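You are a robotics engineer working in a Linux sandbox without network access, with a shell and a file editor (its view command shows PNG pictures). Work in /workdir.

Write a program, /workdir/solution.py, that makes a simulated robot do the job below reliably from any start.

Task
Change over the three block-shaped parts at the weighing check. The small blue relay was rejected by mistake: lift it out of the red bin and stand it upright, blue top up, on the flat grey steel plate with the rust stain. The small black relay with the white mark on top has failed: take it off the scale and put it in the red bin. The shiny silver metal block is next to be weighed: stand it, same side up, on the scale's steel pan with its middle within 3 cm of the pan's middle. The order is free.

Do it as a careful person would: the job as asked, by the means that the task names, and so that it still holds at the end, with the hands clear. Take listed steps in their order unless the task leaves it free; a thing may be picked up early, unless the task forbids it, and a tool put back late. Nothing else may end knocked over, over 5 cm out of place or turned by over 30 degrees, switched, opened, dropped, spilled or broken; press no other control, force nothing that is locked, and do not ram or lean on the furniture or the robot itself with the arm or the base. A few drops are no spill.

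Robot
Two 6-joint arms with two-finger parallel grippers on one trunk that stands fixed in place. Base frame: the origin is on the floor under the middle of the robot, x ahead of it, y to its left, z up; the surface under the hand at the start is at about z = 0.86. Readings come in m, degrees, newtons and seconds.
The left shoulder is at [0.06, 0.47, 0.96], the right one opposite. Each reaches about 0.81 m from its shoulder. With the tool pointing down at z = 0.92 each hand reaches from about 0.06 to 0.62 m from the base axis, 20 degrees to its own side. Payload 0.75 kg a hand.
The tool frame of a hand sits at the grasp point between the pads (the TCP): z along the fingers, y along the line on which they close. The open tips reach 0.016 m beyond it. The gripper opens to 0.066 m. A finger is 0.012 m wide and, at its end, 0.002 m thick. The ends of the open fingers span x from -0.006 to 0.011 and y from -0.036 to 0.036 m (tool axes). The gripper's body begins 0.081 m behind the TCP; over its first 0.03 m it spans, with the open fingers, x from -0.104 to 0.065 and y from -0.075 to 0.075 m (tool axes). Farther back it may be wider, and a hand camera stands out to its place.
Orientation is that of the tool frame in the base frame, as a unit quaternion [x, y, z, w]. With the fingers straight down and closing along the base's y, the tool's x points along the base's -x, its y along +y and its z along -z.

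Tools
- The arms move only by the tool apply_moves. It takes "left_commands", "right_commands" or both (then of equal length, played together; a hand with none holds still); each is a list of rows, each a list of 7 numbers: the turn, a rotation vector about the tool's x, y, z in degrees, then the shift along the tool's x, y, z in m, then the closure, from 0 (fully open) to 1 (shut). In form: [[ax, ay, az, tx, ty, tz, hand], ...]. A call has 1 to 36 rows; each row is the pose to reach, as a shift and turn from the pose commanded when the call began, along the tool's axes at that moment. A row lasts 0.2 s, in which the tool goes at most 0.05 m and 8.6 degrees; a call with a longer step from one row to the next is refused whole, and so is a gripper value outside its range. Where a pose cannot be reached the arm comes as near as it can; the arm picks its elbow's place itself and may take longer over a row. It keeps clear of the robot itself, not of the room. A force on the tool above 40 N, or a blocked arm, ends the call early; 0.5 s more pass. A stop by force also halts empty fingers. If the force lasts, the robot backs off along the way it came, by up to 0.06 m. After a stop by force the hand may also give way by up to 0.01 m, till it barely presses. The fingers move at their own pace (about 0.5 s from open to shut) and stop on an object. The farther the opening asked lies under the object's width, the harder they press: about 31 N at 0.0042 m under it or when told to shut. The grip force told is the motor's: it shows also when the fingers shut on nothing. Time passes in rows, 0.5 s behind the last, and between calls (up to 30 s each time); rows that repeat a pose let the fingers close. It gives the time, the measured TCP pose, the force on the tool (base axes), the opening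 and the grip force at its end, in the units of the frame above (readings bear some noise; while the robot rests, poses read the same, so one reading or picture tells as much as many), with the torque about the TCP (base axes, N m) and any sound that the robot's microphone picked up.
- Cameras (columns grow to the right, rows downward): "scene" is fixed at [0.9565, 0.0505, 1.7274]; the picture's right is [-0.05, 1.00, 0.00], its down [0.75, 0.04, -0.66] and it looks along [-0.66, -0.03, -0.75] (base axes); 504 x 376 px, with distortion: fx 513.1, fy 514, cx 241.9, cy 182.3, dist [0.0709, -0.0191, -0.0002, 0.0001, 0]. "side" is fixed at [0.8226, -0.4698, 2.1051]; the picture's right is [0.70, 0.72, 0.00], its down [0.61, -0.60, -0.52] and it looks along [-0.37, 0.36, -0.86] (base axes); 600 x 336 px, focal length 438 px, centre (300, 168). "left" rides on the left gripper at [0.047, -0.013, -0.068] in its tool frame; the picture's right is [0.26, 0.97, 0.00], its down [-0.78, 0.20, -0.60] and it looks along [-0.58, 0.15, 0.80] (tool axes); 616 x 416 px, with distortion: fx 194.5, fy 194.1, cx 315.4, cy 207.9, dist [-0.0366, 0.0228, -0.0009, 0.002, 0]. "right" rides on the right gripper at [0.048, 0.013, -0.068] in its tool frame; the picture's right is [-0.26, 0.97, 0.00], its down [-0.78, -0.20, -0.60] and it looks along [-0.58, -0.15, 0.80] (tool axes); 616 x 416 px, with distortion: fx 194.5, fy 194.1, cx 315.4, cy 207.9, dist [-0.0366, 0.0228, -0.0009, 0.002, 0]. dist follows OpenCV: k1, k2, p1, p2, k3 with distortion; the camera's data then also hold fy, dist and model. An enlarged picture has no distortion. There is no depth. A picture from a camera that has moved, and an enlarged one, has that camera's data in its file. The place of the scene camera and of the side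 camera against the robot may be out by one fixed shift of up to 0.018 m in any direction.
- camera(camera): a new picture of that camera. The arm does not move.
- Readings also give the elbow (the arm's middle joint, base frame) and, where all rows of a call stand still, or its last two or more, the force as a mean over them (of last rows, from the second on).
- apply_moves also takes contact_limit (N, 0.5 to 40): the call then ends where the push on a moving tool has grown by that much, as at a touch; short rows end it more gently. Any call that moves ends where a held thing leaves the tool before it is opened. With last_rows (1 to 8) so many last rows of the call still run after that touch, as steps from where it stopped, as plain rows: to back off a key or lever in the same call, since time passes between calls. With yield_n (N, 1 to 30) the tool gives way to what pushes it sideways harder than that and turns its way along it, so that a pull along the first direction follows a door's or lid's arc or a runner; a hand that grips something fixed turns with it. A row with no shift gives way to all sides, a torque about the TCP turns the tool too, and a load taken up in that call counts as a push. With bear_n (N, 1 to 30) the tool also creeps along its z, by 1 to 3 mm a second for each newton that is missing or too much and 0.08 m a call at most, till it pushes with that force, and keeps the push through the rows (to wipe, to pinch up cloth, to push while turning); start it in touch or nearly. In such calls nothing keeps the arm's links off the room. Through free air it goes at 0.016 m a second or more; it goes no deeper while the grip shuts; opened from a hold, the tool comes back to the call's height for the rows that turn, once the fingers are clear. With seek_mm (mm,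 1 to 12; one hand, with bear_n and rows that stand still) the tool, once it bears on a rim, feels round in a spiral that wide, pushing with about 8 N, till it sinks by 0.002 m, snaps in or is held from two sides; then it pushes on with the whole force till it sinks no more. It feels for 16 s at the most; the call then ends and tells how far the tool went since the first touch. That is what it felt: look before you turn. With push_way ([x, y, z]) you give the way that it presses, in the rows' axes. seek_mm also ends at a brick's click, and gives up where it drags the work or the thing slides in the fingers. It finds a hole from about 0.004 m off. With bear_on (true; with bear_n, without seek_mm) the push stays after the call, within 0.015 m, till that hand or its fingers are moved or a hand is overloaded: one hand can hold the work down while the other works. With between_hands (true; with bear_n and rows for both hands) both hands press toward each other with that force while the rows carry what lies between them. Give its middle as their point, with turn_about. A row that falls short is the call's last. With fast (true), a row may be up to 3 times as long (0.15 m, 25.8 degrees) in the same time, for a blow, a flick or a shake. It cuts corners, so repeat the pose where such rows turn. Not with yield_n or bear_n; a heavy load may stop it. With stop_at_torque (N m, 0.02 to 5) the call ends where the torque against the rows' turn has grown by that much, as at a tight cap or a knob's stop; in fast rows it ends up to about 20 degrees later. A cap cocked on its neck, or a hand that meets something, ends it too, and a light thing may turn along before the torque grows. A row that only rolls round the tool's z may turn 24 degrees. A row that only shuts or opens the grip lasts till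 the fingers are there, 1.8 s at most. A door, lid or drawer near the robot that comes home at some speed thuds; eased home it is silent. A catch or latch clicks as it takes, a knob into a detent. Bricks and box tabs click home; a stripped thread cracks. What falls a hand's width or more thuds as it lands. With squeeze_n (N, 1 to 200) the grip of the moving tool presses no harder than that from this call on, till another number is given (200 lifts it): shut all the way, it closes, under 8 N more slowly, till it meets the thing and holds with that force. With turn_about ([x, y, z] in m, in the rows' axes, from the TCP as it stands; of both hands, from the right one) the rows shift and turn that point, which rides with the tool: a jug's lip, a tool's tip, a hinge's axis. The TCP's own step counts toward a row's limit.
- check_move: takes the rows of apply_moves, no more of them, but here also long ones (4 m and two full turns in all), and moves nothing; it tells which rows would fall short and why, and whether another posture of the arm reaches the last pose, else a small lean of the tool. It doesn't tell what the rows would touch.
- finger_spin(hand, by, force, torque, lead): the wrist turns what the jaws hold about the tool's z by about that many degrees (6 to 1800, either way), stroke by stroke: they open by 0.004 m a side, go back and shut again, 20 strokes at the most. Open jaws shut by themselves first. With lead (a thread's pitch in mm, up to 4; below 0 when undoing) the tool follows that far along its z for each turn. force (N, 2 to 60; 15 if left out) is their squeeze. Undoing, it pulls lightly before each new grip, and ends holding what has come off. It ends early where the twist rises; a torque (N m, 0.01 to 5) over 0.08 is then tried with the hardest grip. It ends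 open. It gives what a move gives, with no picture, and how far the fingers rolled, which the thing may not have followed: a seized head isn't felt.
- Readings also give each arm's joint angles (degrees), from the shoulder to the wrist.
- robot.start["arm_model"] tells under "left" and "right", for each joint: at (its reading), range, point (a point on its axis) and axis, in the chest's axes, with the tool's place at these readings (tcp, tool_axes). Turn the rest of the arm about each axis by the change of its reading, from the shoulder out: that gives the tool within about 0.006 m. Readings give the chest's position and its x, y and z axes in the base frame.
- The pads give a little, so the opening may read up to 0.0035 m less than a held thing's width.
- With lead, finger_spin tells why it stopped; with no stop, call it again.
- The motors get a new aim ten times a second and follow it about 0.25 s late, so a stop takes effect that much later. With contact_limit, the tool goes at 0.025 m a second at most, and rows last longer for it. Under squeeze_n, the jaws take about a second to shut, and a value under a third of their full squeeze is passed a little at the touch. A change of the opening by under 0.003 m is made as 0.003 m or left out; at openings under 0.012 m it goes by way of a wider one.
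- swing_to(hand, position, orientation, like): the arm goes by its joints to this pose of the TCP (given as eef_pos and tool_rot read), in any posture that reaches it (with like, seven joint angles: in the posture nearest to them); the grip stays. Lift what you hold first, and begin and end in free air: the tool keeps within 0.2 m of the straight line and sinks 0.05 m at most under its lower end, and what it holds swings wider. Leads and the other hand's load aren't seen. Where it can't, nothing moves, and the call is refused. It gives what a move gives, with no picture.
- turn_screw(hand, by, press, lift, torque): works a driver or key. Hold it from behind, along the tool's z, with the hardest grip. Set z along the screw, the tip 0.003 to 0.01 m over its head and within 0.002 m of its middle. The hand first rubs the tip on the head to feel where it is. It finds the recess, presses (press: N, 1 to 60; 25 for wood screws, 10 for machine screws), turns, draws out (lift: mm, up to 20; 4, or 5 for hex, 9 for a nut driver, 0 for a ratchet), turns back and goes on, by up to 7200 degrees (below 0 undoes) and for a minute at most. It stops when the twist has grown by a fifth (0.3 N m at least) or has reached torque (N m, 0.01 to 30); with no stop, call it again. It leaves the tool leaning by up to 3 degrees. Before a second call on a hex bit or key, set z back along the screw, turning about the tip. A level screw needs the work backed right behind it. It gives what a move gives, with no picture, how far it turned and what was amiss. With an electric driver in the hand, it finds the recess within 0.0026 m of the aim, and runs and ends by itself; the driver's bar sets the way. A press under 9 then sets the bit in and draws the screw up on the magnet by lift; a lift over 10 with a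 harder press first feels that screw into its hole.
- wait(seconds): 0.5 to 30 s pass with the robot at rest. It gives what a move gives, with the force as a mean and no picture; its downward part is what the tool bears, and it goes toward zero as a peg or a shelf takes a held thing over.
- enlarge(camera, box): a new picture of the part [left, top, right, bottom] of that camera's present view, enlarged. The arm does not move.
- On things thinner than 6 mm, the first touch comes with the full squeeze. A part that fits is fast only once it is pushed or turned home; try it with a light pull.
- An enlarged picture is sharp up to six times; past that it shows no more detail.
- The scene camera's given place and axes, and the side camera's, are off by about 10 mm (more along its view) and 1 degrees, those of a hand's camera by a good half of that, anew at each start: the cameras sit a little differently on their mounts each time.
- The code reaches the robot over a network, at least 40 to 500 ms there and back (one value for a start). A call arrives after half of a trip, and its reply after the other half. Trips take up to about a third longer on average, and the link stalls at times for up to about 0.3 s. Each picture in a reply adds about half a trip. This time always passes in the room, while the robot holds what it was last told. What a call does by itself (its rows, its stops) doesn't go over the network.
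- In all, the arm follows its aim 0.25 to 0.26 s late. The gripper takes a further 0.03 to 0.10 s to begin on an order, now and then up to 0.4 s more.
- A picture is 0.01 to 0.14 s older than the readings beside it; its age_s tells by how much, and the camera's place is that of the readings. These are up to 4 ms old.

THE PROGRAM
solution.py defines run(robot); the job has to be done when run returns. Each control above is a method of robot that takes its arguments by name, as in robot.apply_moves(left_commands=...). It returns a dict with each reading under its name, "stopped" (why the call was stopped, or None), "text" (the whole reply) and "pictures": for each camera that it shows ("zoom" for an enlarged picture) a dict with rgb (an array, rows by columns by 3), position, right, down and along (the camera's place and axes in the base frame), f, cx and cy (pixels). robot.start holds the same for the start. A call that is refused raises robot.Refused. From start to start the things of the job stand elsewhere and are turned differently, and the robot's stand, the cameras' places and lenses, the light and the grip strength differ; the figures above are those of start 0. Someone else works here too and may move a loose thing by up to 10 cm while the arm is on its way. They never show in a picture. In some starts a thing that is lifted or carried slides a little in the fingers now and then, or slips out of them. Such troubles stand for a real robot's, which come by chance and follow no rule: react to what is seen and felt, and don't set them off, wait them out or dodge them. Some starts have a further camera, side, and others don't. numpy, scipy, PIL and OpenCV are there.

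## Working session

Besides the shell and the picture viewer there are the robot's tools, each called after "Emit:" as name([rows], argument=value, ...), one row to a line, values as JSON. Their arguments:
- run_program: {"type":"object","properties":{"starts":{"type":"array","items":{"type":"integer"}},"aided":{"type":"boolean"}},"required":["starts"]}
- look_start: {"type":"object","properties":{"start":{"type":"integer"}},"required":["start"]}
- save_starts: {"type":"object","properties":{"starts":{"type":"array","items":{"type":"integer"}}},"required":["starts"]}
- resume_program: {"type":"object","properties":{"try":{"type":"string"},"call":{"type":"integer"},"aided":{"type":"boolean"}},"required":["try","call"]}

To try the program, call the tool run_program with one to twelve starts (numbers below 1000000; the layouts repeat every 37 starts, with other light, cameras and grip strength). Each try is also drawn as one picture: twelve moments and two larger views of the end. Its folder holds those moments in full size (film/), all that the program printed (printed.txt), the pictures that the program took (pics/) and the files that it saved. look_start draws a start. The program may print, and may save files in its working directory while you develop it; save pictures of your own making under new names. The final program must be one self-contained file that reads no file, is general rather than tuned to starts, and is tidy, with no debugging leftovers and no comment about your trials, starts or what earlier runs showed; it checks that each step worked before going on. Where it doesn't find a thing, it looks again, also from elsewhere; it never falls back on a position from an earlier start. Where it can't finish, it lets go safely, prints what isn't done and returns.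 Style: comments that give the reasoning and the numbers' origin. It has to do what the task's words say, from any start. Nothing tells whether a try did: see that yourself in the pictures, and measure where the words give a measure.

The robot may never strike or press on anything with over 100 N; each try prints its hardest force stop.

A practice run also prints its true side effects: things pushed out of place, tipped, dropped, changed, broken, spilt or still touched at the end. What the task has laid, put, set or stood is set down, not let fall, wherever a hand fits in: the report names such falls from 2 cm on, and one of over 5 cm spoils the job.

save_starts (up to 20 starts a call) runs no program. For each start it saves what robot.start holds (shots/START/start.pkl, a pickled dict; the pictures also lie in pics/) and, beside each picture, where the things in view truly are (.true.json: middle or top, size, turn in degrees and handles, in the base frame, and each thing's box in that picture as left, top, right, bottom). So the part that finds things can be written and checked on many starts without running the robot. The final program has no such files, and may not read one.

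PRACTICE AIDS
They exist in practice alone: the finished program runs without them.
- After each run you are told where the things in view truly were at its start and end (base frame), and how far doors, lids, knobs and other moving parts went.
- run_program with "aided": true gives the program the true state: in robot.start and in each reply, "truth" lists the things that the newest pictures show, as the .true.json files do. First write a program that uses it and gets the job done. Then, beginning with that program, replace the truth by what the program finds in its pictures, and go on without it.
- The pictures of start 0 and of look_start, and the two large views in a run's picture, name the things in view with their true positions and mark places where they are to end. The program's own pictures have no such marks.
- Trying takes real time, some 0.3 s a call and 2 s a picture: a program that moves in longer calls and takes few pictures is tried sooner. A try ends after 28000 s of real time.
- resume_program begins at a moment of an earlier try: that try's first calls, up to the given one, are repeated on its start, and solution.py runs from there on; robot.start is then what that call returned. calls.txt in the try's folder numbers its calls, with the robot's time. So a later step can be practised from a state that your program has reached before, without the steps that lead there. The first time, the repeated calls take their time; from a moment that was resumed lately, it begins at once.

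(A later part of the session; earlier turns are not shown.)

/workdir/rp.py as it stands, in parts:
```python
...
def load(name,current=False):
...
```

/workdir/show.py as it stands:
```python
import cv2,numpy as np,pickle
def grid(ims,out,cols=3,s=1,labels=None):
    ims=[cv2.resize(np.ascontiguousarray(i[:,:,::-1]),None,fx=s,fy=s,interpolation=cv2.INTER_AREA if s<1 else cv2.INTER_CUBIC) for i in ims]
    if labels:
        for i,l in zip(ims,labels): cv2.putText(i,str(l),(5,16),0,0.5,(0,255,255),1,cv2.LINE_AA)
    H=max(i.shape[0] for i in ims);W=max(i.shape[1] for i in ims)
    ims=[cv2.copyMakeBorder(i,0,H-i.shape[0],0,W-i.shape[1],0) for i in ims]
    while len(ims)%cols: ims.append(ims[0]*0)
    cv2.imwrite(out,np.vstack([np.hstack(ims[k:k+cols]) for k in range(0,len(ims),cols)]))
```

Emit:
run_program(starts=[222,223,224,225,226,227,228,229,230,231], aided=true)

```text
start 222: the program ran to its end; ended at 252 s after 136 calls; force stops 0; side effects: none; picture: runs/027_start222/film.png
truly, at the start (base frame, m): skirted relay middle [0.45, 0.15, 0.887], turned -90.0 degrees; bare steel backing plate middle [0.262, 0.349, 0.865], turned -89.0 degrees; skirted relay middle [0.361, -0.171, 0.933], turned -13.0 degrees; red reject bin middle [0.49, 0.15, 0.922], turned -90.0 degrees; billet alloy block middle [0.293, 0.035, 0.883], turned -72.0 degrees; parts scale pan top [0.445, -0.16, 0.91], turned -180.0 degrees; scale tare key middle [0.265, -0.27, 0.894], slid to -0.0 (shut 0.0, open 0.002); scale power key middle [0.265, -0.22, 0.894], slid to -0.0 (shut 0.0, open 0.002); parts scale middle [0.41, -0.16, 0.885], turned -180.0 degrees
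truly, at the end (base frame, m): skirted relay middle [0.262, 0.351, 0.893], turned -90.0 degrees; bare steel backing plate middle [0.262, 0.349, 0.865], turned -89.0 degrees; skirted relay middle [0.466, 0.132, 0.887], turned 0.0 degrees; red reject bin middle [0.49, 0.15, 0.922], turned -90.0 degrees; billet alloy block middle [0.446, -0.158, 0.933], turned -103.0 degrees; parts scale pan top [0.445, -0.16, 0.91], turned -180.0 degrees; scale power key middle [0.265, -0.22, 0.894], slid to -0.0 (shut 0.0, open 0.002); parts scale middle [0.41, -0.16, 0.885], turned -180.0 degrees; scale tare key middle [0.265, -0.27, 0.894], slid to -0.0 (shut 0.0, open 0.002); intake tube middle [0.716, -0.281, 0.911], turned -90.0 degrees
truly, parts that move: scale tare key slides from 0 (shut) to 2 (open) mm: -0 at the start, -0 to -0 on the way, -0 at the end; scale power key slides from 0 (shut) to 2 (open) mm: -0 at the start, -0 to -0 on the way, -0 at the end; degreaser spray bottle trigger turns from 0 (shut) to 20 (open) degrees: -0 at the start, -0 to -0 on the way, -0 at the end

start 223: the program ran to its end; ended at 242 s after 148 calls; force stops 0; side effects: none; picture: runs/027_start223/film.png
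truly, at the start (base frame, m): skirted relay middle [0.45, 0.1, 0.887], turned -90.0 degrees; bare steel backing plate middle [0.352, 0.286, 0.865], turned -110.0 degrees; skirted relay middle [0.406, -0.226, 0.933], turned 2.0 degrees; red reject bin middle [0.49, 0.1, 0.922], turned -90.0 degrees; billet alloy block middle [0.288, 0.059, 0.883], turned -53.0 degrees; parts scale pan top [0.445, -0.21, 0.91], turned -180.0 degrees; scale power key middle [0.265, -0.27, 0.894], slid to -0.0 (shut 0.0, open 0.002); parts scale middle [0.41, -0.21, 0.885], turned -180.0 degrees; scale tare key middle [0.265, -0.32, 0.894], slid to -0.0 (shut 0.0, open 0.002)
truly, at the end (base frame, m): skirted relay middle [0.353, 0.284, 0.893], turned -109.0 degrees; bare steel backing plate middle [0.352, 0.286, 0.865], turned -110.0 degrees; skirted relay middle [0.461, 0.09, 0.887], turned 90.0 degrees; red reject bin middle [0.49, 0.1, 0.922], turned -90.0 degrees; billet alloy block middle [0.446, -0.21, 0.933], turned -90.0 degrees; parts scale pan top [0.445, -0.21, 0.91], turned -180.0 degrees; scale power key middle [0.265, -0.27, 0.894], slid to -0.0 (shut 0.0, open 0.002); parts scale middle [0.41, -0.21, 0.885], turned -180.0 degrees; scale tare key middle [0.265, -0.32, 0.894], slid to -0.0 (shut 0.0, open 0.002); wire brush middle [0.3, 0.6, 0.88], turned -90.0 degrees
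truly, parts that move: scale power key slides from 0 (shut) to 2 (open) mm: -0 at the start, -0 to -0 on the way, -0 at the end; scale tare key slides from 0 (shut) to 2 (open) mm: -0 at the start, -0 to -0 on the way, -0 at the end; degreaser spray bottle trigger turns from 0 (shut) to 20 (open) degrees: -0 at the start, -0 to -0 on the way, -0 at the end
the silver block is not as planned for; trying again

start 224: the program ran to its end; ended at 765 s after 526 calls; force stops 0; side effects: none; picture: runs/027_start224/film.png
truly, at the start (base frame, m): skirted relay middle [0.45, 0.15, 0.887], turned -90.0 degrees; bare steel backing plate middle [0.305, 0.296, 0.865], turned -172.0 degrees; skirted relay middle [0.37, -0.115, 0.933], turned -20.0 degrees; red reject bin middle [0.49, 0.15, 0.922], turned -90.0 degrees; billet alloy block middle [0.291, 0.073, 0.883], turned -92.0 degrees; parts scale pan top [0.445, -0.16, 0.91], turned -180.0 degrees; scale tare key middle [0.265, -0.27, 0.894], slid to -0.0 (shut 0.0, open 0.002); scale power key middle [0.265, -0.22, 0.894], slid to -0.0 (shut 0.0, open 0.002); parts scale middle [0.41, -0.16, 0.885], turned -180.0 degrees
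truly, at the end (base frame, m): skirted relay middle [0.304, 0.297, 0.893], turned -89.0 degrees; bare steel backing plate middle [0.305, 0.296, 0.865], turned -172.0 degrees; skirted relay middle [0.28, -0.022, 0.917], turned 2.0 degrees; red reject bin middle [0.49, 0.15, 0.922], turned -90.0 degrees; billet alloy block middle [0.291, 0.073, 0.883], turned -92.0 degrees; parts scale pan top [0.445, -0.16, 0.91], turned 180.0 degrees; scale power key middle [0.265, -0.22, 0.894], slid to -0.0 (shut 0.0, open 0.002); parts scale middle [0.41, -0.16, 0.885], turned 180.0 degrees; scale tare key middle [0.265, -0.27, 0.894], slid to -0.0 (shut 0.0, open 0.002); wire brush middle [0.3, 0.65, 0.88], turned -90.0 degrees; sponge middle [0.535, 0.56, 0.876]; degreaser spray bottle middle [0.535, 0.72, 0.995], turned -90.0 degrees
truly, parts that move: scale tare key slides from 0 (shut) to 2 (open) mm: -0 at the start, -0 to -0 on the way, -0 at the end; scale power key slides from 0 (shut) to 2 (open) mm: -0 at the start, -0 to -0 on the way, -0 at the end
g at the expected height; trying again
the black relay found no footing at the expected height; trying again
the black relay found no footing at the expected height; trying again
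the black relay found no footing at the expected height; trying again
the black relay found no footing at the expected height; trying again
the black relay found no footing at the expected height; trying again
the black relay found no footing at the expected height; trying again
the black relay found no footing at the expected height; trying again
the black relay found no footing at the expected height; trying again
the black relay found no footing at the expected height; trying again
the black relay found no footing at the expected height; trying again
the black relay found no footing at the expected height; trying again
the black relay found no footing at the expected height; trying again
the black relay found no footing at the expected height; trying again
the black relay found no footing at the expected height; trying again
the black relay found no footing at the expected height; trying again
the black relay found no footing at the expected height; trying again
the black relay found no footing at the expected height; trying again
the black relay found no footing at the expected height; trying again
the black relay found no footing at the expected height; trying again
the black relay found no footing at the expected height; trying again
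the black relay found no footing at the expected height; trying again
the black relay found no footing at the expected height; trying again
the black relay found no footing at the expected height; trying again
the black relay found no footing at the expected height; trying again
the black relay found no footing at the expected height; trying again
the black relay found no footing at the expected height; trying again
the black relay found no footing at the expected height; trying again
the black relay found no footing at the expected height; trying again
the black relay found no footing at the expected height; trying again
the black relay found no footing at the expected height; trying again
the black relay found no footing at the expected height; trying again
the black relay found no footing at the expected height; trying again
the black relay found no footing at the expected height; trying again
the black relay found no footing at the expected height
Not done: the black relay is not in its place.
Not done: the silver block is not in its place.

start 225: the program ran to its end; ended at 487 s after 305 calls; force stops 0; side effects: none; picture: runs/027_start225/film.png
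truly, at the start (base frame, m): skirted relay middle [0.45, 0.05, 0.887], turned -90.0 degrees; bare steel backing plate middle [0.302, 0.173, 0.865], turned 86.0 degrees; skirted relay middle [0.373, -0.246, 0.933], turned -49.0 degrees; red reject bin middle [0.49, 0.05, 0.922], turned -90.0 degrees; billet alloy block middle [0.33, -0.029, 0.883], turned -164.0 degrees; parts scale pan top [0.445, -0.26, 0.91], turned 180.0 degrees; wire brush middle [0.3, 0.55, 0.88], turned -90.0 degrees; scale power key middle [0.265, -0.32, 0.894], slid to -0.0 (shut 0.0, open 0.002); parts scale middle [0.41, -0.26, 0.885], turned 180.0 degrees; scale tare key middle [0.265, -0.37, 0.894], slid to -0.0 (shut 0.0, open 0.002); degreaser spray bottle middle [0.535, 0.62, 0.995], turned -90.0 degrees; sponge middle [0.535, 0.46, 0.876]
truly, at the end (base frame, m): skirted relay middle [0.271, 0.173, 0.893], turned 60.0 degrees; bare steel backing plate middle [0.302, 0.173, 0.865], turned 86.0 degrees; skirted relay middle [0.461, 0.047, 0.887], turned -179.0 degrees; red reject bin middle [0.49, 0.05, 0.922], turned -90.0 degrees; billet alloy block middle [0.446, -0.262, 0.933], turned -133.0 degrees; parts scale pan top [0.445, -0.26, 0.91], turned 180.0 degrees; parts scale middle [0.41, -0.26, 0.885], turned 180.0 degrees; scale power key middle [0.265, -0.32, 0.894], slid to -0.0 (shut 0.0, open 0.002); scale tare key middle [0.265, -0.37, 0.894], slid to -0.0 (shut 0.0, open 0.002); wire brush middle [0.3, 0.55, 0.88], turned -90.0 degrees; sponge middle [0.535, 0.46, 0.876]
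truly, parts that move: scale power key slides from 0 (shut) to 2 (open) mm: -0 at the start, -0 to -0 on the way, -0 at the end; scale tare key slides from 0 (shut) to 2 (open) mm: -0 at the start, -0 to -0 on the way, -0 at the end; degreaser spray bottle trigger turns from 0 (shut) to 20 (open) degrees: -0 at the start, -0 to -0 on the way, -0 at the end
the blue relay has slipped out; trying again
the place for the silver block is not as planned for; trying again
the place for the blue relay is not as planned for; trying again

start 226: the program ran to its end; ended at 226 s after 147 calls; force stops 0; side effects: none; picture: runs/027_start226/film.png
truly, at the start (base frame, m): skirted relay middle [0.45, 0.2, 0.887], turned -90.0 degrees; bare steel backing plate middle [0.295, 0.352, 0.865], turned 89.0 degrees; skirted relay middle [0.387, -0.067, 0.933], turned -105.0 degrees; red reject bin middle [0.49, 0.2, 0.922], turned -90.0 degrees; billet alloy block middle [0.239, 0.18, 0.883], turned 167.0 degrees; parts scale pan top [0.445, -0.11, 0.91], turned -180.0 degrees; scale tare key middle [0.265, -0.22, 0.894], slid to -0.0 (shut 0.0, open 0.002); scale power key middle [0.265, -0.17, 0.894], slid to -0.0 (shut 0.0, open 0.002)
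truly, at the end (base frame, m): skirted relay middle [0.295, 0.351, 0.893], turned -91.0 degrees; bare steel backing plate middle [0.295, 0.352, 0.865], turned 89.0 degrees; skirted relay middle [0.463, 0.18, 0.887], turned -90.0 degrees; red reject bin middle [0.49, 0.2, 0.922], turned -90.0 degrees; billet alloy block middle [0.43, -0.115, 0.933], turned 137.0 degrees; parts scale pan top [0.445, -0.11, 0.91], turned 180.0 degrees; scale power key middle [0.265, -0.17, 0.894], slid to -0.0 (shut 0.0, open 0.002); scale tare key middle [0.265, -0.22, 0.894], slid to -0.0 (shut 0.0, open 0.002); parts scale middle [0.41, -0.11, 0.885], turned 180.0 degrees; intake tube middle [0.716, -0.231, 0.911], turned -90.0 degrees
truly, parts that move: scale tare key slides from 0 (shut) to 2 (open) mm: -0 at the start, -0 to -0 on the way, -0 at the end; scale power key slides from 0 (shut) to 2 (open) mm: -0 at the start, -0 to -0 on the way, -0 at the end
the silver block is not as planned for; trying again

start 227: the program ran to its end; ended at 256 s after 164 calls; force stops 0; side effects: none; picture: runs/027_start227/film.png
truly, at the start (base frame, m): skirted relay middle [0.45, 0.2, 0.887], turned -90.0 degrees; bare steel backing plate middle [0.286, 0.332, 0.865], turned 79.0 degrees; skirted relay middle [0.349, -0.219, 0.933], turned 136.0 degrees; red reject bin middle [0.49, 0.2, 0.922], turned -90.0 degrees; billet alloy block middle [0.286, 0.152, 0.883], turned -118.0 degrees; parts scale pan top [0.445, -0.11, 0.91], turned -180.0 degrees; scale tare key middle [0.265, -0.22, 0.894], slid to -0.0 (shut 0.0, open 0.002); scale power key middle [0.265, -0.17, 0.894], slid to -0.0 (shut 0.0, open 0.002); parts scale middle [0.41, -0.11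, 0.885], turned -180.0 degrees
truly, at the end (base frame, m): skirted relay middle [0.287, 0.333, 0.893], turned -91.0 degrees; bare steel backing plate middle [0.286, 0.332, 0.865], turned 79.0 degrees; skirted relay middle [0.462, 0.178, 0.887], turned 89.0 degrees; red reject bin middle [0.49, 0.2, 0.922], turned -90.0 degrees; billet alloy block middle [0.445, -0.11, 0.933], turned -163.0 degrees; parts scale pan top [0.445, -0.11, 0.91], turned 180.0 degrees; scale power key middle [0.265, -0.17, 0.894], slid to -0.0 (shut 0.0, open 0.002); scale tare key middle [0.265, -0.22, 0.894], slid to -0.0 (shut 0.0, open 0.002); parts scale middle [0.41, -0.11, 0.885], turned 180.0 degrees; intake tube middle [0.716, -0.231, 0.911], turned -90.0 degrees
truly, parts that move: scale tare key slides from 0 (shut) to 2 (open) mm: -0 at the start, -0 to -0 on the way, -0 at the end; scale power key slides from 0 (shut) to 2 (open) mm: -0 at the start, -0 to -0 on the way, -0 at the end
the black relay is not as planned for; trying again

start 228: the program ran to its end; ended at 192 s after 138 calls; force stops 0; side effects: none; picture: runs/027_start228/film.png
truly, at the start (base frame, m): skirted relay middle [0.45, 0.15, 0.887], turned -90.0 degrees; bare steel backing plate middle [0.302, 0.34, 0.865], turned -28.0 degrees; skirted relay middle [0.34, -0.21, 0.933], turned -171.0 degrees; red reject bin middle [0.49, 0.15, 0.922], turned -90.0 degrees; billet alloy block middle [0.248, 0.089, 0.883], turned 65.0 degrees; parts scale pan top [0.445, -0.16, 0.91], turned -180.0 degrees; scale tare key middle [0.265, -0.27, 0.894], slid to -0.0 (shut 0.0, open 0.002); scale power key middle [0.265, -0.22, 0.894], slid to -0.0 (shut 0.0, open 0.002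); parts scale middle [0.41, -0.16, 0.885], turned -180.0 degrees
truly, at the end (base frame, m): skirted relay middle [0.303, 0.34, 0.893], turned -105.0 degrees; bare steel backing plate middle [0.302, 0.34, 0.865], turned -28.0 degrees; skirted relay middle [0.461, 0.139, 0.887], turned -89.0 degrees; red reject bin middle [0.49, 0.15, 0.922], turned -90.0 degrees; billet alloy block middle [0.446, -0.159, 0.933], turned 30.0 degrees; parts scale pan top [0.445, -0.16, 0.91], turned -180.0 degrees; scale power key middle [0.265, -0.22, 0.894], slid to -0.0 (shut 0.0, open 0.002); parts scale middle [0.41, -0.16, 0.885], turned -180.0 degrees; scale tare key middle [0.265, -0.27, 0.894], slid to -0.0 (shut 0.0, open 0.002); intake tube middle [0.716, -0.281, 0.911], turned -90.0 degrees
truly, parts that move: scale tare key slides from 0 (shut) to 2 (open) mm: -0 at the start, -0 to -0 on the way, -0 at the end; scale power key slides from 0 (shut) to 2 (open) mm: -0 at the start, -0 to -0 on the way, -0 at the end; degreaser spray bottle trigger turns from 0 (shut) to 20 (open) degrees: -0 at the start, -0 to -0 on the way, -0 at the end

start 229: the program ran to its end; ended at 195 s after 138 calls; force stops 0; side effects: none; picture: runs/027_start229/film.png
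truly, at the start (base frame, m): skirted relay middle [0.45, 0.15, 0.887], turned -90.0 degrees; bare steel backing plate middle [0.284, 0.314, 0.865], turned 6.0 degrees; skirted relay middle [0.326, -0.169, 0.933], turned -133.0 degrees; red reject bin middle [0.49, 0.15, 0.922], turned -90.0 degrees; billet alloy block middle [0.31, 0.112, 0.883], turned -18.0 degrees; parts scale pan top [0.445, -0.16, 0.91], turned -180.0 degrees; scale tare key middle [0.265, -0.27, 0.894], slid to -0.0 (shut 0.0, open 0.002); scale power key middle [0.265, -0.22, 0.894], slid to -0.0 (shut 0.0, open 0.002); parts scale middle [0.41, -0.16, 0.885], turned -180.0 degrees
truly, at the end (base frame, m): skirted relay middle [0.287, 0.315, 0.893], turned -90.0 degrees; bare steel backing plate middle [0.284, 0.314, 0.865], turned 6.0 degrees; skirted relay middle [0.461, 0.138, 0.887], turned -90.0 degrees; red reject bin middle [0.49, 0.15, 0.922], turned -90.0 degrees; billet alloy block middle [0.447, -0.162, 0.933], turned -46.0 degrees; parts scale pan top [0.445, -0.16, 0.91], turned 180.0 degrees; scale power key middle [0.265, -0.22, 0.894], slid to -0.0 (shut 0.0, open 0.002); parts scale middle [0.41, -0.16, 0.885], turned 180.0 degrees; scale tare key middle [0.265, -0.27, 0.894], slid to -0.0 (shut 0.0, open 0.002)
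truly, parts that move: scale tare key slides from 0 (shut) to 2 (open) mm: -0 at the start, -0 to -0 on the way, -0 at the end; scale power key slides from 0 (shut) to 2 (open) mm: -0 at the start, -0 to -0 on the way, -0 at the end; degreaser spray bottle trigger turns from 0 (shut) to 20 (open) degrees: -0 at the start, -0 to -0 on the way, -0 at the end

start 230: the program ran to its end; ended at 222 s after 141 calls; force stops 0; side effects: none; picture: runs/027_start230/film.png
truly, at the start (base frame, m): skirted relay middle [0.45, 0.15, 0.887], turned -90.0 degrees; bare steel backing plate middle [0.327, 0.303, 0.865], turned 15.0 degrees; skirted relay middle [0.38, -0.22, 0.933], turned -49.0 degrees; red reject bin middle [0.49, 0.15, 0.922], turned -90.0 degrees; billet alloy block middle [0.246, 0.103, 0.883], turned 45.0 degrees; parts scale pan top [0.445, -0.16, 0.91], turned -180.0 degrees; scale tare key middle [0.265, -0.27, 0.894], slid to -0.0 (shut 0.0, open 0.002); scale power key middle [0.265, -0.22, 0.894], slid to -0.0 (shut 0.0, open 0.002); parts scale middle [0.41, -0.16, 0.885], turned -180.0 degrees
truly, at the end (base frame, m): skirted relay middle [0.317, 0.305, 0.893], turned -90.0 degrees; bare steel backing plate middle [0.327, 0.303, 0.865], turned 15.0 degrees; skirted relay middle [0.461, 0.142, 0.887], turned 1.0 degrees; red reject bin middle [0.49, 0.15, 0.922], turned -90.0 degrees; billet alloy block middle [0.453, -0.161, 0.933], turned -14.0 degrees; parts scale pan top [0.445, -0.16, 0.91], turned -180.0 degrees; scale power key middle [0.265, -0.22, 0.894], slid to -0.0 (shut 0.0, open 0.002); parts scale middle [0.41, -0.16, 0.885], turned -180.0 degrees; scale tare key middle [0.265, -0.27, 0.894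], slid to -0.0 (shut 0.0, open 0.002)
truly, parts that move: scale tare key slides from 0 (shut) to 2 (open) mm: -0 at the start, -0 to -0 on the way, -0 at the end; scale power key slides from 0 (shut) to 2 (open) mm: -0 at the start, -0 to -0 on the way, -0 at the end; degreaser spray bottle trigger turns from 0 (shut) to 20 (open) degrees: -0 at the start, -0 to -0 on the way, -0 at the end

start 231: the program ran to its end; ended at 242 s after 170 calls; force stops 0; side effects: none; picture: runs/027_start231/film.png
truly, at the start (base frame, m): skirted relay middle [0.45, 0.15, 0.887], turned -90.0 degrees; bare steel backing plate middle [0.299, 0.314, 0.865], turned 5.0 degrees; skirted relay middle [0.402, -0.069, 0.933], turned -73.0 degrees; red reject bin middle [0.49, 0.15, 0.922], turned -90.0 degrees; billet alloy block middle [0.32, 0.124, 0.883], turned -169.0 degrees; parts scale pan top [0.445, -0.16, 0.91], turned -180.0 degrees; scale tare key middle [0.265, -0.27, 0.894], slid to -0.0 (shut 0.0, open 0.002); scale power key middle [0.265, -0.22, 0.894], slid to -0.0 (shut 0.0, open 0.002); parts scale middle [0.41, -0.16, 0.885], turned -180.0 degrees
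truly, at the end (base frame, m): skirted relay middle [0.297, 0.312, 0.893], turned -106.0 degrees; bare steel backing plate middle [0.299, 0.314, 0.865], turned 5.0 degrees; skirted relay middle [0.461, 0.139, 0.887], turned 1.0 degrees; red reject bin middle [0.49, 0.15, 0.922], turned -90.0 degrees; billet alloy block middle [0.446, -0.16, 0.933], turned 123.0 degrees; parts scale pan top [0.445, -0.16, 0.91], turned -180.0 degrees; scale power key middle [0.265, -0.22, 0.894], slid to -0.0 (shut 0.0, open 0.002); parts scale middle [0.41, -0.16, 0.885], turned -180.0 degrees; scale tare key middle [0.265, -0.27, 0.894], slid to -0.0 (shut 0.0, open 0.002)
truly, parts that move: scale tare key slides from 0 (shut) to 2 (open) mm: -0 at the start, -0 to -0 on the way, -0 at the end; scale power key slides from 0 (shut) to 2 (open) mm: -0 at the start, -0 to -0 on the way, -0 at the end; degreaser spray bottle trigger turns from 0 (shut) to 20 (open) degrees: -0 at the start, -0 to -0 on the way, -0 at the end
the black relay is not as planned for; trying again
```

```bash
cd /workdir; head -70 runs/027_start224/trace.txt | cut -c1-220; echo; cat runs/027_start225/trace.txt | cut -c1-220
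```

```text
  0 FIND ['red bin', 'scale', 'steel plate', 'blue relay', 'black relay', 'silver block']
  4   afresh red bin scene 0.87 (486,155,0) z860
  4  locate red bin True (486,155,0) z860 [(0.42, (49, 15)), (0.42, (49, 15))]
  4   afresh scale scene 0.91 (443,-156,0) z860
  4  locate scale True (443,-156,0) z860 [(0.56, (44, -16))]
  5  mount left True [  5.7   2.9 -14.3]
  7  mount right True [ 3.1 -0.6  0. ]
  8   afresh steel plate left 0.64 (310,293,8) z860
  8  locate steel plate True (308,295,9) z860 [(1.09, (31, 28)), (1.09, (31, 28)), (1.08, (30, 30))]
  8   afresh blue relay left 0.90 (455,150,-1) z864
  8  locate blue relay True (454,150,-0) z864 [(0.37, (46, 15)), (0.37, (45, 15)), (0.35, (45, 15)), (0.28, (45, 15)), (0.17, (45, 15))]
  8   afresh black relay left 0.85 (376,-117,-17) z910
  8  locate black relay True (375,-120,-19) z910 [(0.29, (38, -12)), (0.29, (38, -12)), (0.29, (38, -12)), (0.29, (38, -12))]
  8   afresh silver block scene 0.54 (295,68,-96) z860
  8  locate silver block True (294,70,-91) z860 [(0.18, (28, 7)), (0.17, (30, 7)), (0.17, (28, 7)), (0.0, (25, 5)), (-0.2, (28, 1))]
  8 TAKE blue relay left (453,148,-0) z864 w27 tilt5 h33 yaw-90 cost[3.6, 103.5, 4.3]
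 16   refresh blue relay left True m0.83 c0.97 s1.00 (452,150,0) z864
 20   refresh blue relay left True m0.83 c0.90 s1.00 (451,150,0) z864
 22   fingers 0 -> 27.1 20.0
 22 DELIVER blue relay left (array([305., 295., 870.]), -90, np.float64(0.0))
 32   touch [15.4, 0.1] dz -0.9 Fz [4.8, 7.9, 9.0]
 36   afresh scale left 0.66 (386,-70,1) z860
 36   refresh blue relay left True m0.83 c0.99 s1.00 (307,297,2) z870
 36 TAKE black relay right (373,-116,-19) z910 w27 tilt0 h27 yaw-19 cost[6.7, inf]
 45   refresh black relay right True m0.88 c0.93 s1.00 (373,-116,-21) z910
 49   refresh black relay right True m0.71 c0.82 s0.91 (373,-116,-21) z910
 50   fingers 0 -> 27.1 19.8
 50 DELIVER black relay right (array([281., -30., 910.]), 0, np.float64(6.7))
 55   refresh scale right False m0.16 c1.00 s0.52 (386,-71,1) z860
 57 MISHAP the black relay found no footing at the expected height
 57 DELIVER black relay right (array([281., -30., 910.]), 0, np.float64(6.7))
 61    settle n0 [-1.1 -1.7 -4.2] [ 0.9  0.5 -0. ] lag [0.7 5.1 5.9]
 62   refresh scale right False m0.17 c1.00 s0.52 (386,-71,1) z860
 62    settle n0 [-1.1 -1.7 -4.2] [ 0.9  0.5 -0. ] lag [0.7 5.1 5.9]
 64 MISHAP the black relay found no footing at the expected height
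 64 DELIVER black relay right (array([281., -30., 910.]), 0, np.float64(6.7))
 71 MISHAP the black relay found no footing at the expected height
 71 DELIVER black relay right (array([281., -30., 910.]), 0, np.float64(6.7))
 79 MISHAP the black relay found no footing at the expected height
 79 DELIVER black relay right (array([281., -30., 910.]), 0, np.float64(6.7))
 86 MISHAP the black relay found no footing at the expected height
 86 DELIVER black relay right (array([281., -30., 910.]), 0, np.float64(6.7))
 92    settle n1 [ 0.2 -0.5  5.4] [-0.5 -0.5  0. ] lag [ 0.1  2.1 25.3]
 94 MISHAP the black relay found no footing at the expected height
 94 DELIVER black relay right (array([281., -30., 910.]), 0, np.float64(6.7))
 96    settle n0 [ 0.2  0.2 -4.7] [0.4 0.1 0. ] lag [1.5 2.2 0.5]
101 MISHAP the black relay found no footing at the expected height
101 DELIVER black relay right (array([281., -30., 910.]), 0, np.float64(6.7))
108 MISHAP the black relay found no footing at the expected height
108 DELIVER black relay right (array([281., -30., 910.]), 0, np.float64(6.7))
115 MISHAP the black relay found no footing at the expected height
115 DELIVER black relay right (array([281., -30., 910.]), 0, np.float64(6.7))
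122 MISHAP the black relay found no footing at the expected height
122 DELIVER black relay right (array([281., -30., 910.]), 0, np.float64(6.7))
129 MISHAP the black relay found no footing at the expected height
129 DELIVER black relay right (array([281., -30., 910.]), 0, np.float64(6.7))
136 MISHAP the black relay found no footing at the expected height
136 DELIVER black relay right (array([281., -30., 910.]), 0, np.float64(6.7))
143 MISHAP the black relay found no footing at the expected height
143 DELIVER black relay right (array([281., -30., 910.]), 0, np.float64(6.7))
150 MISHAP the black relay found no footing at the expected height
150 DELIVER black relay right (array([281., -30., 910.]), 0, np.float64(6.7))
158 MISHAP the black relay found no footing at the expected height
158 DELIVER black relay right (array([281., -30., 910.]), 0, np.float64(6.7))
165 MISHAP the black relay found no footing at the expected height
165 DELIVER black relay right (array([281., -30., 910.]), 0, np.float64(6.7))
172 MISHAP the black relay found no footing at the expected height
172 DELIVER black relay right (array([281., -30., 910.]), 0, np.float64(6.7))
179 MISHAP the black relay found no footing at the expected height
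179 DELIVER black relay right (array([281., -30., 910.]), 0, np.float64(6.7))

  0 FIND ['red bin', 'scale', 'steel plate', 'blue relay', 'black relay', 'silver block']
  4   afresh red bin scene 0.69 (462,32,-0) z860
  4  locate red bin True (462,32,-0) z860 [(0.24, (46, 3)), (0.23, (46, 3))]
  4   afresh scale scene 0.62 (413,-274,0) z860
  4  locate scale True (413,-274,0) z860 [(0.27, (41, -28)), (0.01, (22, 20))]
  5  mount left True [ 7.3 -3.1 -1.8]
  7  mount right True [-2.2  1.5  7.7]
  8   afresh steel plate scene 0.81 (305,163,86) z860
  8  locate steel plate True (307,166,87) z860 [(1.07, (30, 16)), (1.06, (30, 16)), (1.05, (31, 17))]
  8   afresh blue relay scene 0.90 (453,46,4) z864
  8  locate blue relay True (454,46,4) z864 [(0.29, (45, 5)), (0.29, (45, 5)), (0.29, (45, 5)), (0.21, (45, 6)), (0.17, (45, 5)), (0.16, (45, 5)), (0.11, (45, 4))]
  8   afresh black relay right 0.91 (376,-251,-48) z910
  8  locate black relay True (375,-252,-47) z910 [(0.32, (38, -25)), (0.31, (38, -25)), (0.31, (38, -25)), (0.22, (38, -23)), (0.14, (37, -24)), (0.14, (37, -24))]
  8  locate silver block False (0,0,0) z860 [(-0.01, (33, -3)), (-0.01, (34, -4)), (-0.02, (33, -3)), (-0.1, (67, 22))]
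  8 FIND ['silver block']
 14  locate silver block False (0,0,0) z860 [(-0.01, (28, 14)), (-0.03, (34, -4)), (-0.04, (30, -27)), (-0.05, (28, -22)), (-0.05, (33, -3)), (-0.06, (30, -27)), (-0.12, (33, 20)), (-0.15, (35, -20))]
 14 FIND ['silver block']
 20   afresh silver block side 0.58 (335,-32,15) z860
 20  locate silver block True (334,-33,11) z860 [(0.15, (33, -3)), (0.15, (33, -3)), (0.14, (34, -4)), (0.14, (34, -3)), (0.14, (34, -4)), (-0.13, (33, -33)), (-0.15, (28, -16)), (-0.16, (51, -13))]
 20 TAKE blue relay left (454,45,4) z864 w27 tilt5 h33 yaw94 cost[7.3, 106.0, 8.5]
 29   refresh blue relay left True m0.84 c0.99 s1.00 (454,46,2) z864
 33   refresh blue relay left True m0.81 c0.91 s0.98 (454,46,1) z864
 34   fingers 0 -> 27.2 29.6
 34 DELIVER blue relay left (array([307., 168., 870.]), 0, np.float64(0.5))
 36 STOPPED stopped in row 1 (left hand): the held thing left the tool; the commanded pose is now the measured one | time_s: 94.0 left_eef_pos: [0.4517, 0.0641, 0.9217] left_tool_rot: [0.707, -0.706, 0.029, 0.035] left_w
 36 MISHAP the blue relay has slipped out
 39 FIND ['blue relay']
 48   afresh blue relay side 0.80 (453,43,-88) z864 LYING
 48  locate blue relay True (454,44,-88) z864 LYING [(0.23, (45, 4)), (0.23, (45, 4)), (0.23, (45, 4)), (0.05, (45, 5)), (-0.25, (46, -5))]
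 48 TAKE silver block right (333,-32,11) z860 [42. 54. 46.]?6 w54 tilt-10 h27 yaw11 cost[20.2, 106.0, 8.5]
 54    settle n0 [-0.2 -0.  -5.7] [ 0.8  0.7 -0.3] lag [-1.  -1.8 -5.6]
 55   refresh silver block right True m0.68 c1.00 s1.00 (333,-32,12) z860 [42. 54. 46.]?6
 60   refresh silver block right True m0.72 c1.00 s0.82 (333,-32,12) z860 [42. 54. 46.]?6
 61   fingers 0 -> 54.5 28.7
 61   GAUGE True 0.0545 [42. 54. 46.] 2 [0. 0. 1.]
 61 DELIVER silver block right (array([291., -30., 860.]), 60, np.float64(3.8))
 70   touch [18.3, 0.0] dz -0.3 Fz [2.2, 11.3, 7.0]
 74   refresh silver block right True m0.69 c1.00 s1.00 (293,-30,60) z860 [42. 54. 46.]?2
 74 TAKE silver block left (293,-30,60) z860 [42. 54. 46.]?2 w42 tilt-10 h27 yaw-30 cost[inf, 113.9, 3.4]
 85   afresh silver block left 0.56 (294,-34,60) z860 LYING [46. 54. 42.]?2
 85   refresh silver block left True m0.56 c1.00 s1.00 (294,-34,60) z860 LYING [46. 54. 42.]?2
 90   afresh silver block left 0.66 (293,-31,59) z860 [42. 54. 46.]?2
 90   refresh silver block left True m0.66 c1.00 s0.94 (293,-31,59) z860 [42. 54. 46.]?2
 91   fingers 0 -> 41.0 28.8
 91   GAUGE True 0.041 [42. 54. 46.] 0 [0. 0. 1.]
 91 DELIVER silver block left (array([291., -30., 860.]), -30, np.float64(6.7))
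100   touch [16.0, -0.0] dz -0.6 Fz [2.9, 11.8, 9.2]
104   refresh silver block left True m0.51 c1.00 s1.00 (291,-30,58) z860
104 TAKE silver block right (291,-30,58) z860 w42 tilt0 h27 yaw148 cost[inf, 112.5, 3.1]
116   refresh silver block right True m0.74 c1.00 s1.00 (291,-31,59) z860
120   refresh silver block right True m0.70 c0.90 s0.92 (291,-30,59) z860
121   fingers 0 -> 40.9 29.2
121   GAUGE True 0.0409 [42. 54. 46.] 0 [0. 0. 1.]
121 DELIVER silver block right (array([ 446., -265.,  910.]), 135, np.float64(3.2))
128   afresh steel plate right 0.64 (279,168,90) z860
128 MISHAP the place for the silver block is not as planned for
128 DELIVER silver block right (array([ 444., -265.,  910.]), 135, np.float64(3.1))
136   touch [16.1, 0.0] dz -1.1 Fz [4.2, 10.2, 10.2]
140   refresh silver block right True m0.70 c1.00 s1.00 (445,-266,46) z910
140 TAKE blue relay left (452,43,-88) z864 LYING w27 tilt5 h23 yaw92 cost[17.0, 103.4]
151   afresh blue relay left 0.83 (445,40,-93) z864 LYING
151  locate blue relay True (445,40,-93) z864 LYING [(0.28, (45, 4)), (0.13, (44, 3))]
151   refresh blue relay left True m0.83 c1.00 s1.00 (445,40,-93) z864 LYING
156   refresh blue relay left True m0.68 c1.00 s1.00 (445,41,-93) z864 LYING
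157   fingers 0 -> 27.0 28.8
157 DELIVER blue relay left (array([289.,  30., 860.]), 0, np.float64(7.3))
165   afresh steel plate left 0.54 (300,169,85) z860
165 MISHAP the place for the blue relay is not as planned for
165 DELIVER blue relay left (array([289.,  30., 860.]), 0, np.float64(6.9))
172   touch [16.2, 0.0] dz -1.2 Fz [5.8, 8.9, 8.5]
176   refresh blue relay left True m0.84 c1.00 s1.00 (288,28,-179) z860 LYING
176 TAKE blue relay right (288,28,-179) z860 LYING w27 tilt40 h21 yaw181 cost[3.4, 18.3]
191   refresh blue relay right True m0.82 c1.00 s1.00 (294,29,-178) z860 LYING
196   refresh blue relay right True m0.75 c1.00 s1.00 (294,29,-178) z860 LYING
197   fingers 0 -> 26.8 28.7
197 DELIVER blue relay right (array([305., 171., 870.]), 60, np.float64(0.6))
207   touch [14.0, 0.0] dz 0.5 Fz [4.6, 8.9, 8.1]
211   refresh blue relay right True m0.86 c0.88 s0.75 (305,172,61) z870
211 TAKE black relay right (372,-251,-47) z910 w27 tilt0 h27 yaw133 cost[14.7]
219   refresh black relay right True m0.90 c1.00 s1.00 (372,-250,-48) z910
223   afresh steel plate right 0.67 (278,169,90) z860
223   refresh black relay right True m0.77 c1.00 s0.90 (372,-250,-48) z910
224   fingers 0 -> 26.8 28.8
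224 DELIVER black relay right (array([289.,   0., 860.]), 120, np.float64(14.7))
233   touch [13.2, 0.0] dz -0.7 Fz [5.2, 14.5, 10.8]
237   refresh black relay right True m0.91 c1.00 s1.00 (290,-1,-61) z860
237 TAKE blue relay left (306,172,61) z870 w27 tilt-10 h27 yaw-29 cost[0.2, 9.1]
248   refresh steel plate left False m0.29 c1.00 s0.64 (276,170,89) z860
248   refresh blue relay left True m0.84 c1.00 s1.00 (305,170,60) z870
252   refresh blue relay left True m0.71 c1.00 s1.00 (305,170,61) z870
253   fingers 0 -> 26.8 28.8
253 DELIVER blue relay left (array([276., 170., 870.]), -30, np.float64(0.0))
260   touch [10.6, 0.1] dz 4.0 Fz [6.6, 11.0, 12.4]
264   refresh blue relay left True m0.79 c1.00 s1.00 (275,170,59) z870
264 TAKE black relay left (286,0,-61) z860 w27 tilt10 h33 yaw-151 cost[9.0]
274   refresh black relay left True m0.87 c1.00 s1.00 (285,1,-61) z860
278   refresh black relay left True m0.71 c1.00 s1.00 (285,1,-61) z860
279   fingers 0 -> 26.8 29.1
279 DELIVER black relay left (array([460.,  46., 864.]), 90, np.float64(1.2))
280    settle n0 [-0.  -0.5  4.6] [-0.6 -0.2  0.1] lag [ 0.6 -4.2 29. ]
292   touch [16.8, 0.1] dz -1.6 Fz [6.7, 15.2, 16.0]
296   refresh black relay left True m0.85 c1.00 s1.00 (455,40,179) z864
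305 CONFIRM True [np.float64(-0.0), np.float64(0.03), np.float64(0.02), np.float64(0.04)]
305 END cpu 94 sim 485.6 red b(490,46,-0) z860 scale(443,-264,-0) z860 steel(269,172,90) z860 blue (275,170,59) z870 black(455,40,179) z864 silve(444,-264,46) z910
305 offsets [-1.4 -0.1 -0.   1.1 -1.6 -3. ] [-0.2 -0.4  0.5 -0.2  0.3  1.6]
```

View /workdir/runs/027_start224/film.png

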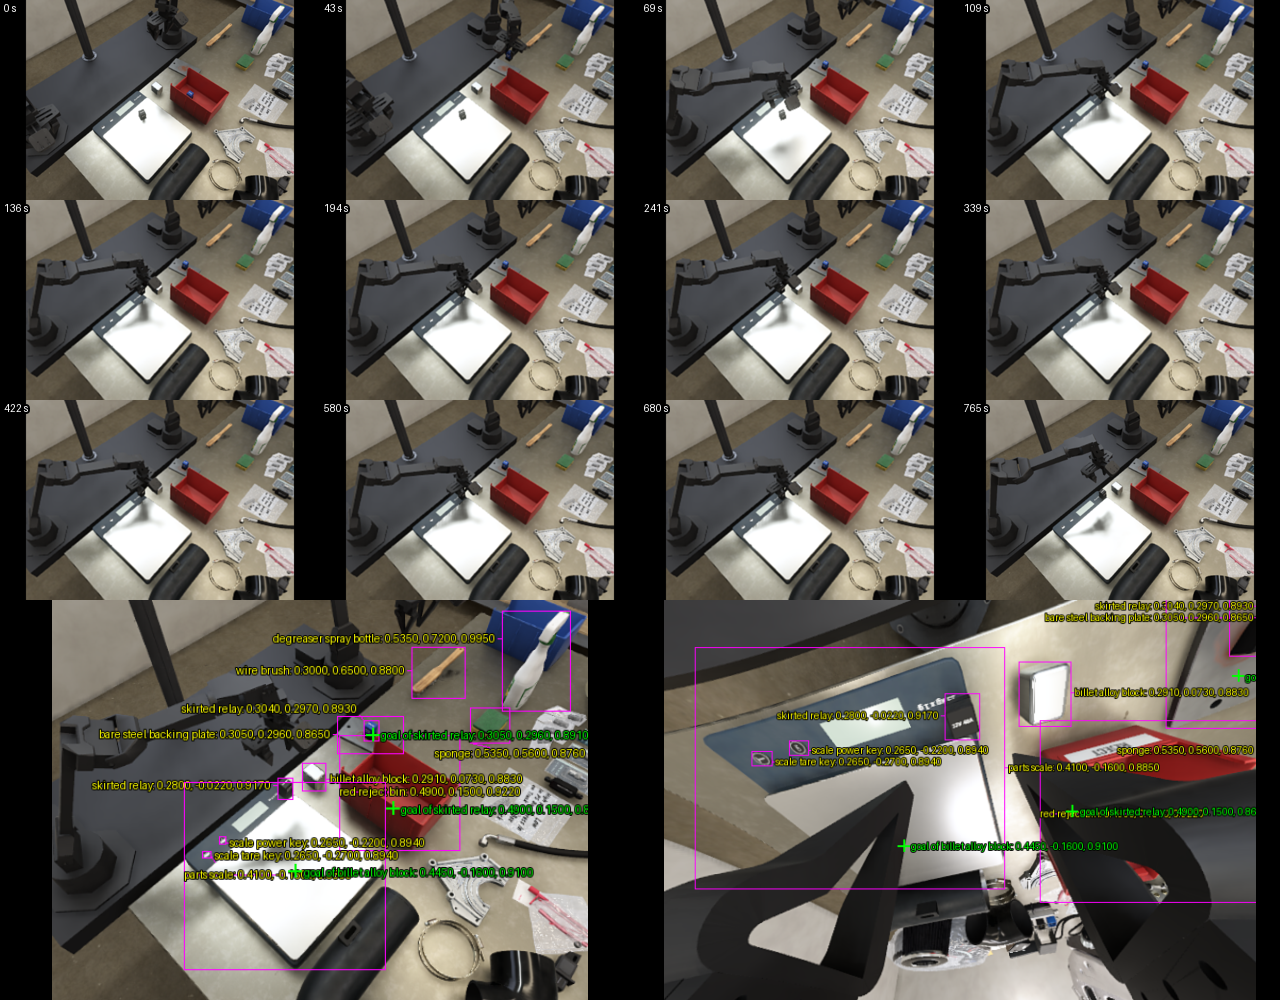

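```bash
cd /workdir; cat ov.py; cat tc.py; python3 ov.py 027_start224 36; cp v/a.png v/b.png; python3 ov.py 027_start225 128,165,223,248
```

```text
import sys,pickle,cv2,numpy as np,glob
from show import grid
# ov.py RUN call call ... [c = crop round the fingers]
run=glob.glob(f'runs/{sys.argv[1]}*')[0];S,LOG,OV=pickle.load(open(run+'/log.pkl','rb'))
crop='c' in sys.argv;calls=[int(a) for a in sys.argv[2:] if a.isdigit()];ims=[];lab=[]
for c in calls:
    got=[cv2.imdecode(j,1) for k,j in OV if k==c] or [cv2.imdecode(p['rgb'],1) for l in LOG if l[0]==c for p in l[4].values()]
    for im in got:
        if crop and im.shape[1]==616: im=cv2.resize(im[10:270,170:470],None,fx=1.4,fy=1.4,interpolation=cv2.INTER_CUBIC)
        ims.append(im);lab.append(c)
grid(ims,'v/a.png',min(len(ims),4 if crop else 3),1 if crop or len(ims)<3 else 0.85,lab)
import sys,pickle,glob,numpy as np
# prints the calls at which a thing's true place changes
run=glob.glob(f'runs/{sys.argv[1]}*')[0];S,LOG,OV=pickle.load(open(run+'/log.pkl','rb'));name=sys.argv[2];last=None;th=float(sys.argv[3]) if len(sys.argv)>3 else 2
for c,n,k,r,p in LOG:
    t=r.get('truth') or [];t=t['things'] if isinstance(t,dict) else t
    x=[x for x in t if name in x['name']]
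    if not x: continue
    x=x[0];v=np.r_[np.array(x['centre'])*1000,x['yaw'],x.get('tilt') or 0]
    if last is None or np.abs(v-last).max()>th: print(c,n[:5],v.round().astype(int).tolist(),*[np.round(np.array(r.get(s+'_eef_pos',[]))*1000).astype(int).tolist() for s in('left','right')],end=' |\n');last=vTraceback (most recent call last):
  File "/workdir/ov.py", line 11, in <module>
    grid(ims,'v/a.png',min(len(ims),4 if crop else 3),1 if crop or len(ims)<3 else 0.85,lab)
    ~~~~^^^^^^^^^^^^^^^^^^^^^^^^^^^^^^^^^^^^^^^^^^^^^^^^^^^^^^^^^^^^^^^^^^^^^^^^^^^^^^^^^^^^
  File "/workdir/show.py", line 6, in grid
    H=max(i.shape[0] for i in ims);W=max(i.shape[1] for i in ims)
ValueError: max() iterable argument is empty
```

```bash
cd /workdir; cat > t25.py <<'EOF'
import glob,pickle,numpy as np,collections
n=0;mv=collections.Counter()
for f in sorted(glob.glob('runs/*/log.pkl')):
    try: d=pickle.load(open(f,'rb'))
    except Exception: continue
    if not isinstance(d[0],dict): continue
    start,LOG=d[0],d[1]
    P=collections.defaultdict(list)
    for r in [start]+[l[3] for l in LOG]:
        t=r.get('truth') or [];t=t['things'] if isinstance(t,dict) else t
        for x in t:
            if any(k in x['name'] for k in('plate','bin','parts scale')) and 'centre' in x: P[x['name']].append(x['centre'])
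    n+=bool(P)
    for k,v in P.items():
        v=np.array(v);m=np.linalg.norm(v-v[0],axis=1).max()
        if m>0.003: print(f,k,round(m*1000))
print(n)
EOF
python3 t25.py; grep -l "afresh \(steel\|scale\|red\)" runs/02*/trace.txt | wc -l; for f in runs/02[3-7]*/trace.txt; do awk -v f=$f '$1>8 && /afresh (steel|scale|red)/{print f, $0}' $f; done | cut -c1-120
```

```text
34
runs/024_start118/trace.txt 149   afresh red bin scene 0.75 (495,166,-5) z860
runs/025_start114/trace.txt 281   afresh steel plate right 0.54 (329,59,31) z860
runs/025_start114/trace.txt 333   afresh steel plate left 0.65 (306,173,86) z860
runs/025_start114/trace.txt 575   afresh red bin right 0.57 (599,93,-90) z860
runs/025_start114/trace.txt 589   afresh red bin right 0.81 (494,50,-0) z860
runs/027_start224/trace.txt  36   afresh scale left 0.66 (386,-70,1) z860
runs/027_start225/trace.txt 128   afresh steel plate right 0.64 (279,168,90) z860
runs/027_start225/trace.txt 165   afresh steel plate left 0.54 (300,169,85) z860
runs/027_start225/trace.txt 223   afresh steel plate right 0.67 (278,169,90) z860
runs/027_start226/trace.txt  64   afresh steel plate right 0.47 (272,353,-90) z860
runs/027_start226/trace.txt 118   afresh steel plate right 0.47 (307,374,-92) z860Traceback (most recent call last):
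  File "/workdir/t25.py", line 9, in <module>
    for r in [start]+[l[3] for l in LOG]:
                      ~^^^
KeyError: 3
```

```bash
cd /workdir; sed -i 's/    if not isinstance(d\[0\],dict): continue/    if not isinstance(d[0],dict) or not isinstance(d[1],list) or not isinstance(d[1][0],tuple): continue/' t25.py; python3 t25.py; python3 ov.py 027_start224 36; cp v/a.png v/b.png; python3 ov.py 027_start225 128 165 223 248;  cat runs/027_start226/trace.txt | sed -n '14,60p' | cut -c1-150
```

```text
runs/020_start115/log.pkl red reject bin 7
runs/021_start113/log.pkl red reject bin 4
runs/024_start118/log.pkl red reject bin 16
runs/026_start43/log.pkl red reject bin 7
73
  8   afresh silver block left 0.64 (235,181,-14) z860
  8  locate silver block True (235,181,-14) z860 [(0.14, (24, 18)), (0.14, (23, 18)), (-0.09, (27, 23))]
  8 TAKE blue relay left (447,203,0) z864 w27 tilt5 h33 yaw-90 cost[3.5, 103.5, 6.1]
 16   refresh blue relay left True m0.87 c1.00 s1.00 (449,203,1) z864
 21   refresh blue relay left True m0.83 c0.95 s0.96 (449,202,2) z864
 22   fingers 0 -> 27.0 33.4
 22 DELIVER blue relay left (array([295., 353., 870.]), -90, np.float64(0.0))
 32   touch [15.4, -0.0] dz -1.9 Fz [6.0, 11.1, 6.7]
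 36   refresh blue relay left True m0.88 c1.00 s1.00 (295,353,-0) z870
 36 TAKE black relay right (389,-66,-12) z910 w27 tilt-10 h27 yaw78 cost[6.0, 6.2]
 46   refresh black relay right True m0.89 c1.00 s1.00 (385,-70,-14) z910
 51   refresh black relay right True m0.78 c0.95 s0.93 (385,-69,-14) z910
 52   fingers 0 -> 27.0 32.3
 52 DELIVER black relay right (array([338.,   0., 910.]), 90, np.float64(5.8))
 60   touch [16.3, -0.1] dz -1.6 Fz [5.2, 16.9, 10.5]
 64   afresh steel plate right 0.47 (272,353,-90) z860
 64   refresh black relay right True m0.85 c1.00 s1.00 (339,1,-1) z910
 64 TAKE black relay left (339,1,-1) z910 w27 tilt-5 h27 yaw-91 cost[2.2, 2.8]
 74   refresh black relay left True m0.95 c1.00 s1.00 (338,1,-1) z910
 78   refresh black relay left True m0.83 c0.99 s0.94 (338,1,-1) z910
 79   fingers 0 -> 27.0 32.9
 79 DELIVER black relay left (array([459., 179., 864.]), -90, np.float64(0.6))
 94   touch [13.6, 0.0] dz 1.0 Fz [6.1, 14.7, 9.7]
 98   refresh black relay left True m0.89 c1.00 s1.00 (460,178,1) z864
 98 TAKE silver block right (237,180,-15) z860 w42 tilt-40 h29 yaw75 cost[2.9]
109   afresh silver block right 0.73 (247,194,-14) z860
109   refresh silver block right True m0.73 c1.00 s0.81 (247,194,-14) z860
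109 MISHAP the silver block is not as planned for
109 TAKE silver block right (247,194,-14) z860 w42 tilt-40 h29 yaw76 cost[3.5]
118   afresh steel plate right 0.47 (307,374,-92) z860
118   refresh silver block right True m0.77 c1.00 s0.76 (247,193,-14) z860
122   refresh silver block right True m0.78 c1.00 s0.94 (247,193,-15) z860
123   fingers 0 -> 40.9 32.6
123   GAUGE True 0.0409 [42. 54. 46.] 0 [0. 0. 1.]
123 DELIVER silver block right (array([ 444., -112.,  910.]), 45, np.float64(0.0))
136   touch [16.7, 0.1] dz 1.9 Fz [3.9, 6.5, 7.7]
140   refresh silver block right True m0.77 c1.00 s0.79 (432,-112,-46) z910
147 CONFIRM True [np.float64(-0.0), np.float64(0.1), np.float64(0.05), np.float64(0.08)]
147 END cpu 27 sim 224.6 red b(490,200,-0) z860 scale(446,-111,0) z860 steel(300,375,-92) z860 blue (295,350,-0) z870 black(462,179,1) z864 silve(432,
147 offsets [-0.9 -0.2 -0.1  1.8 -0.4  4. ] [-0.6  1.4 -1.7  0.2  3.4  1.9]
```

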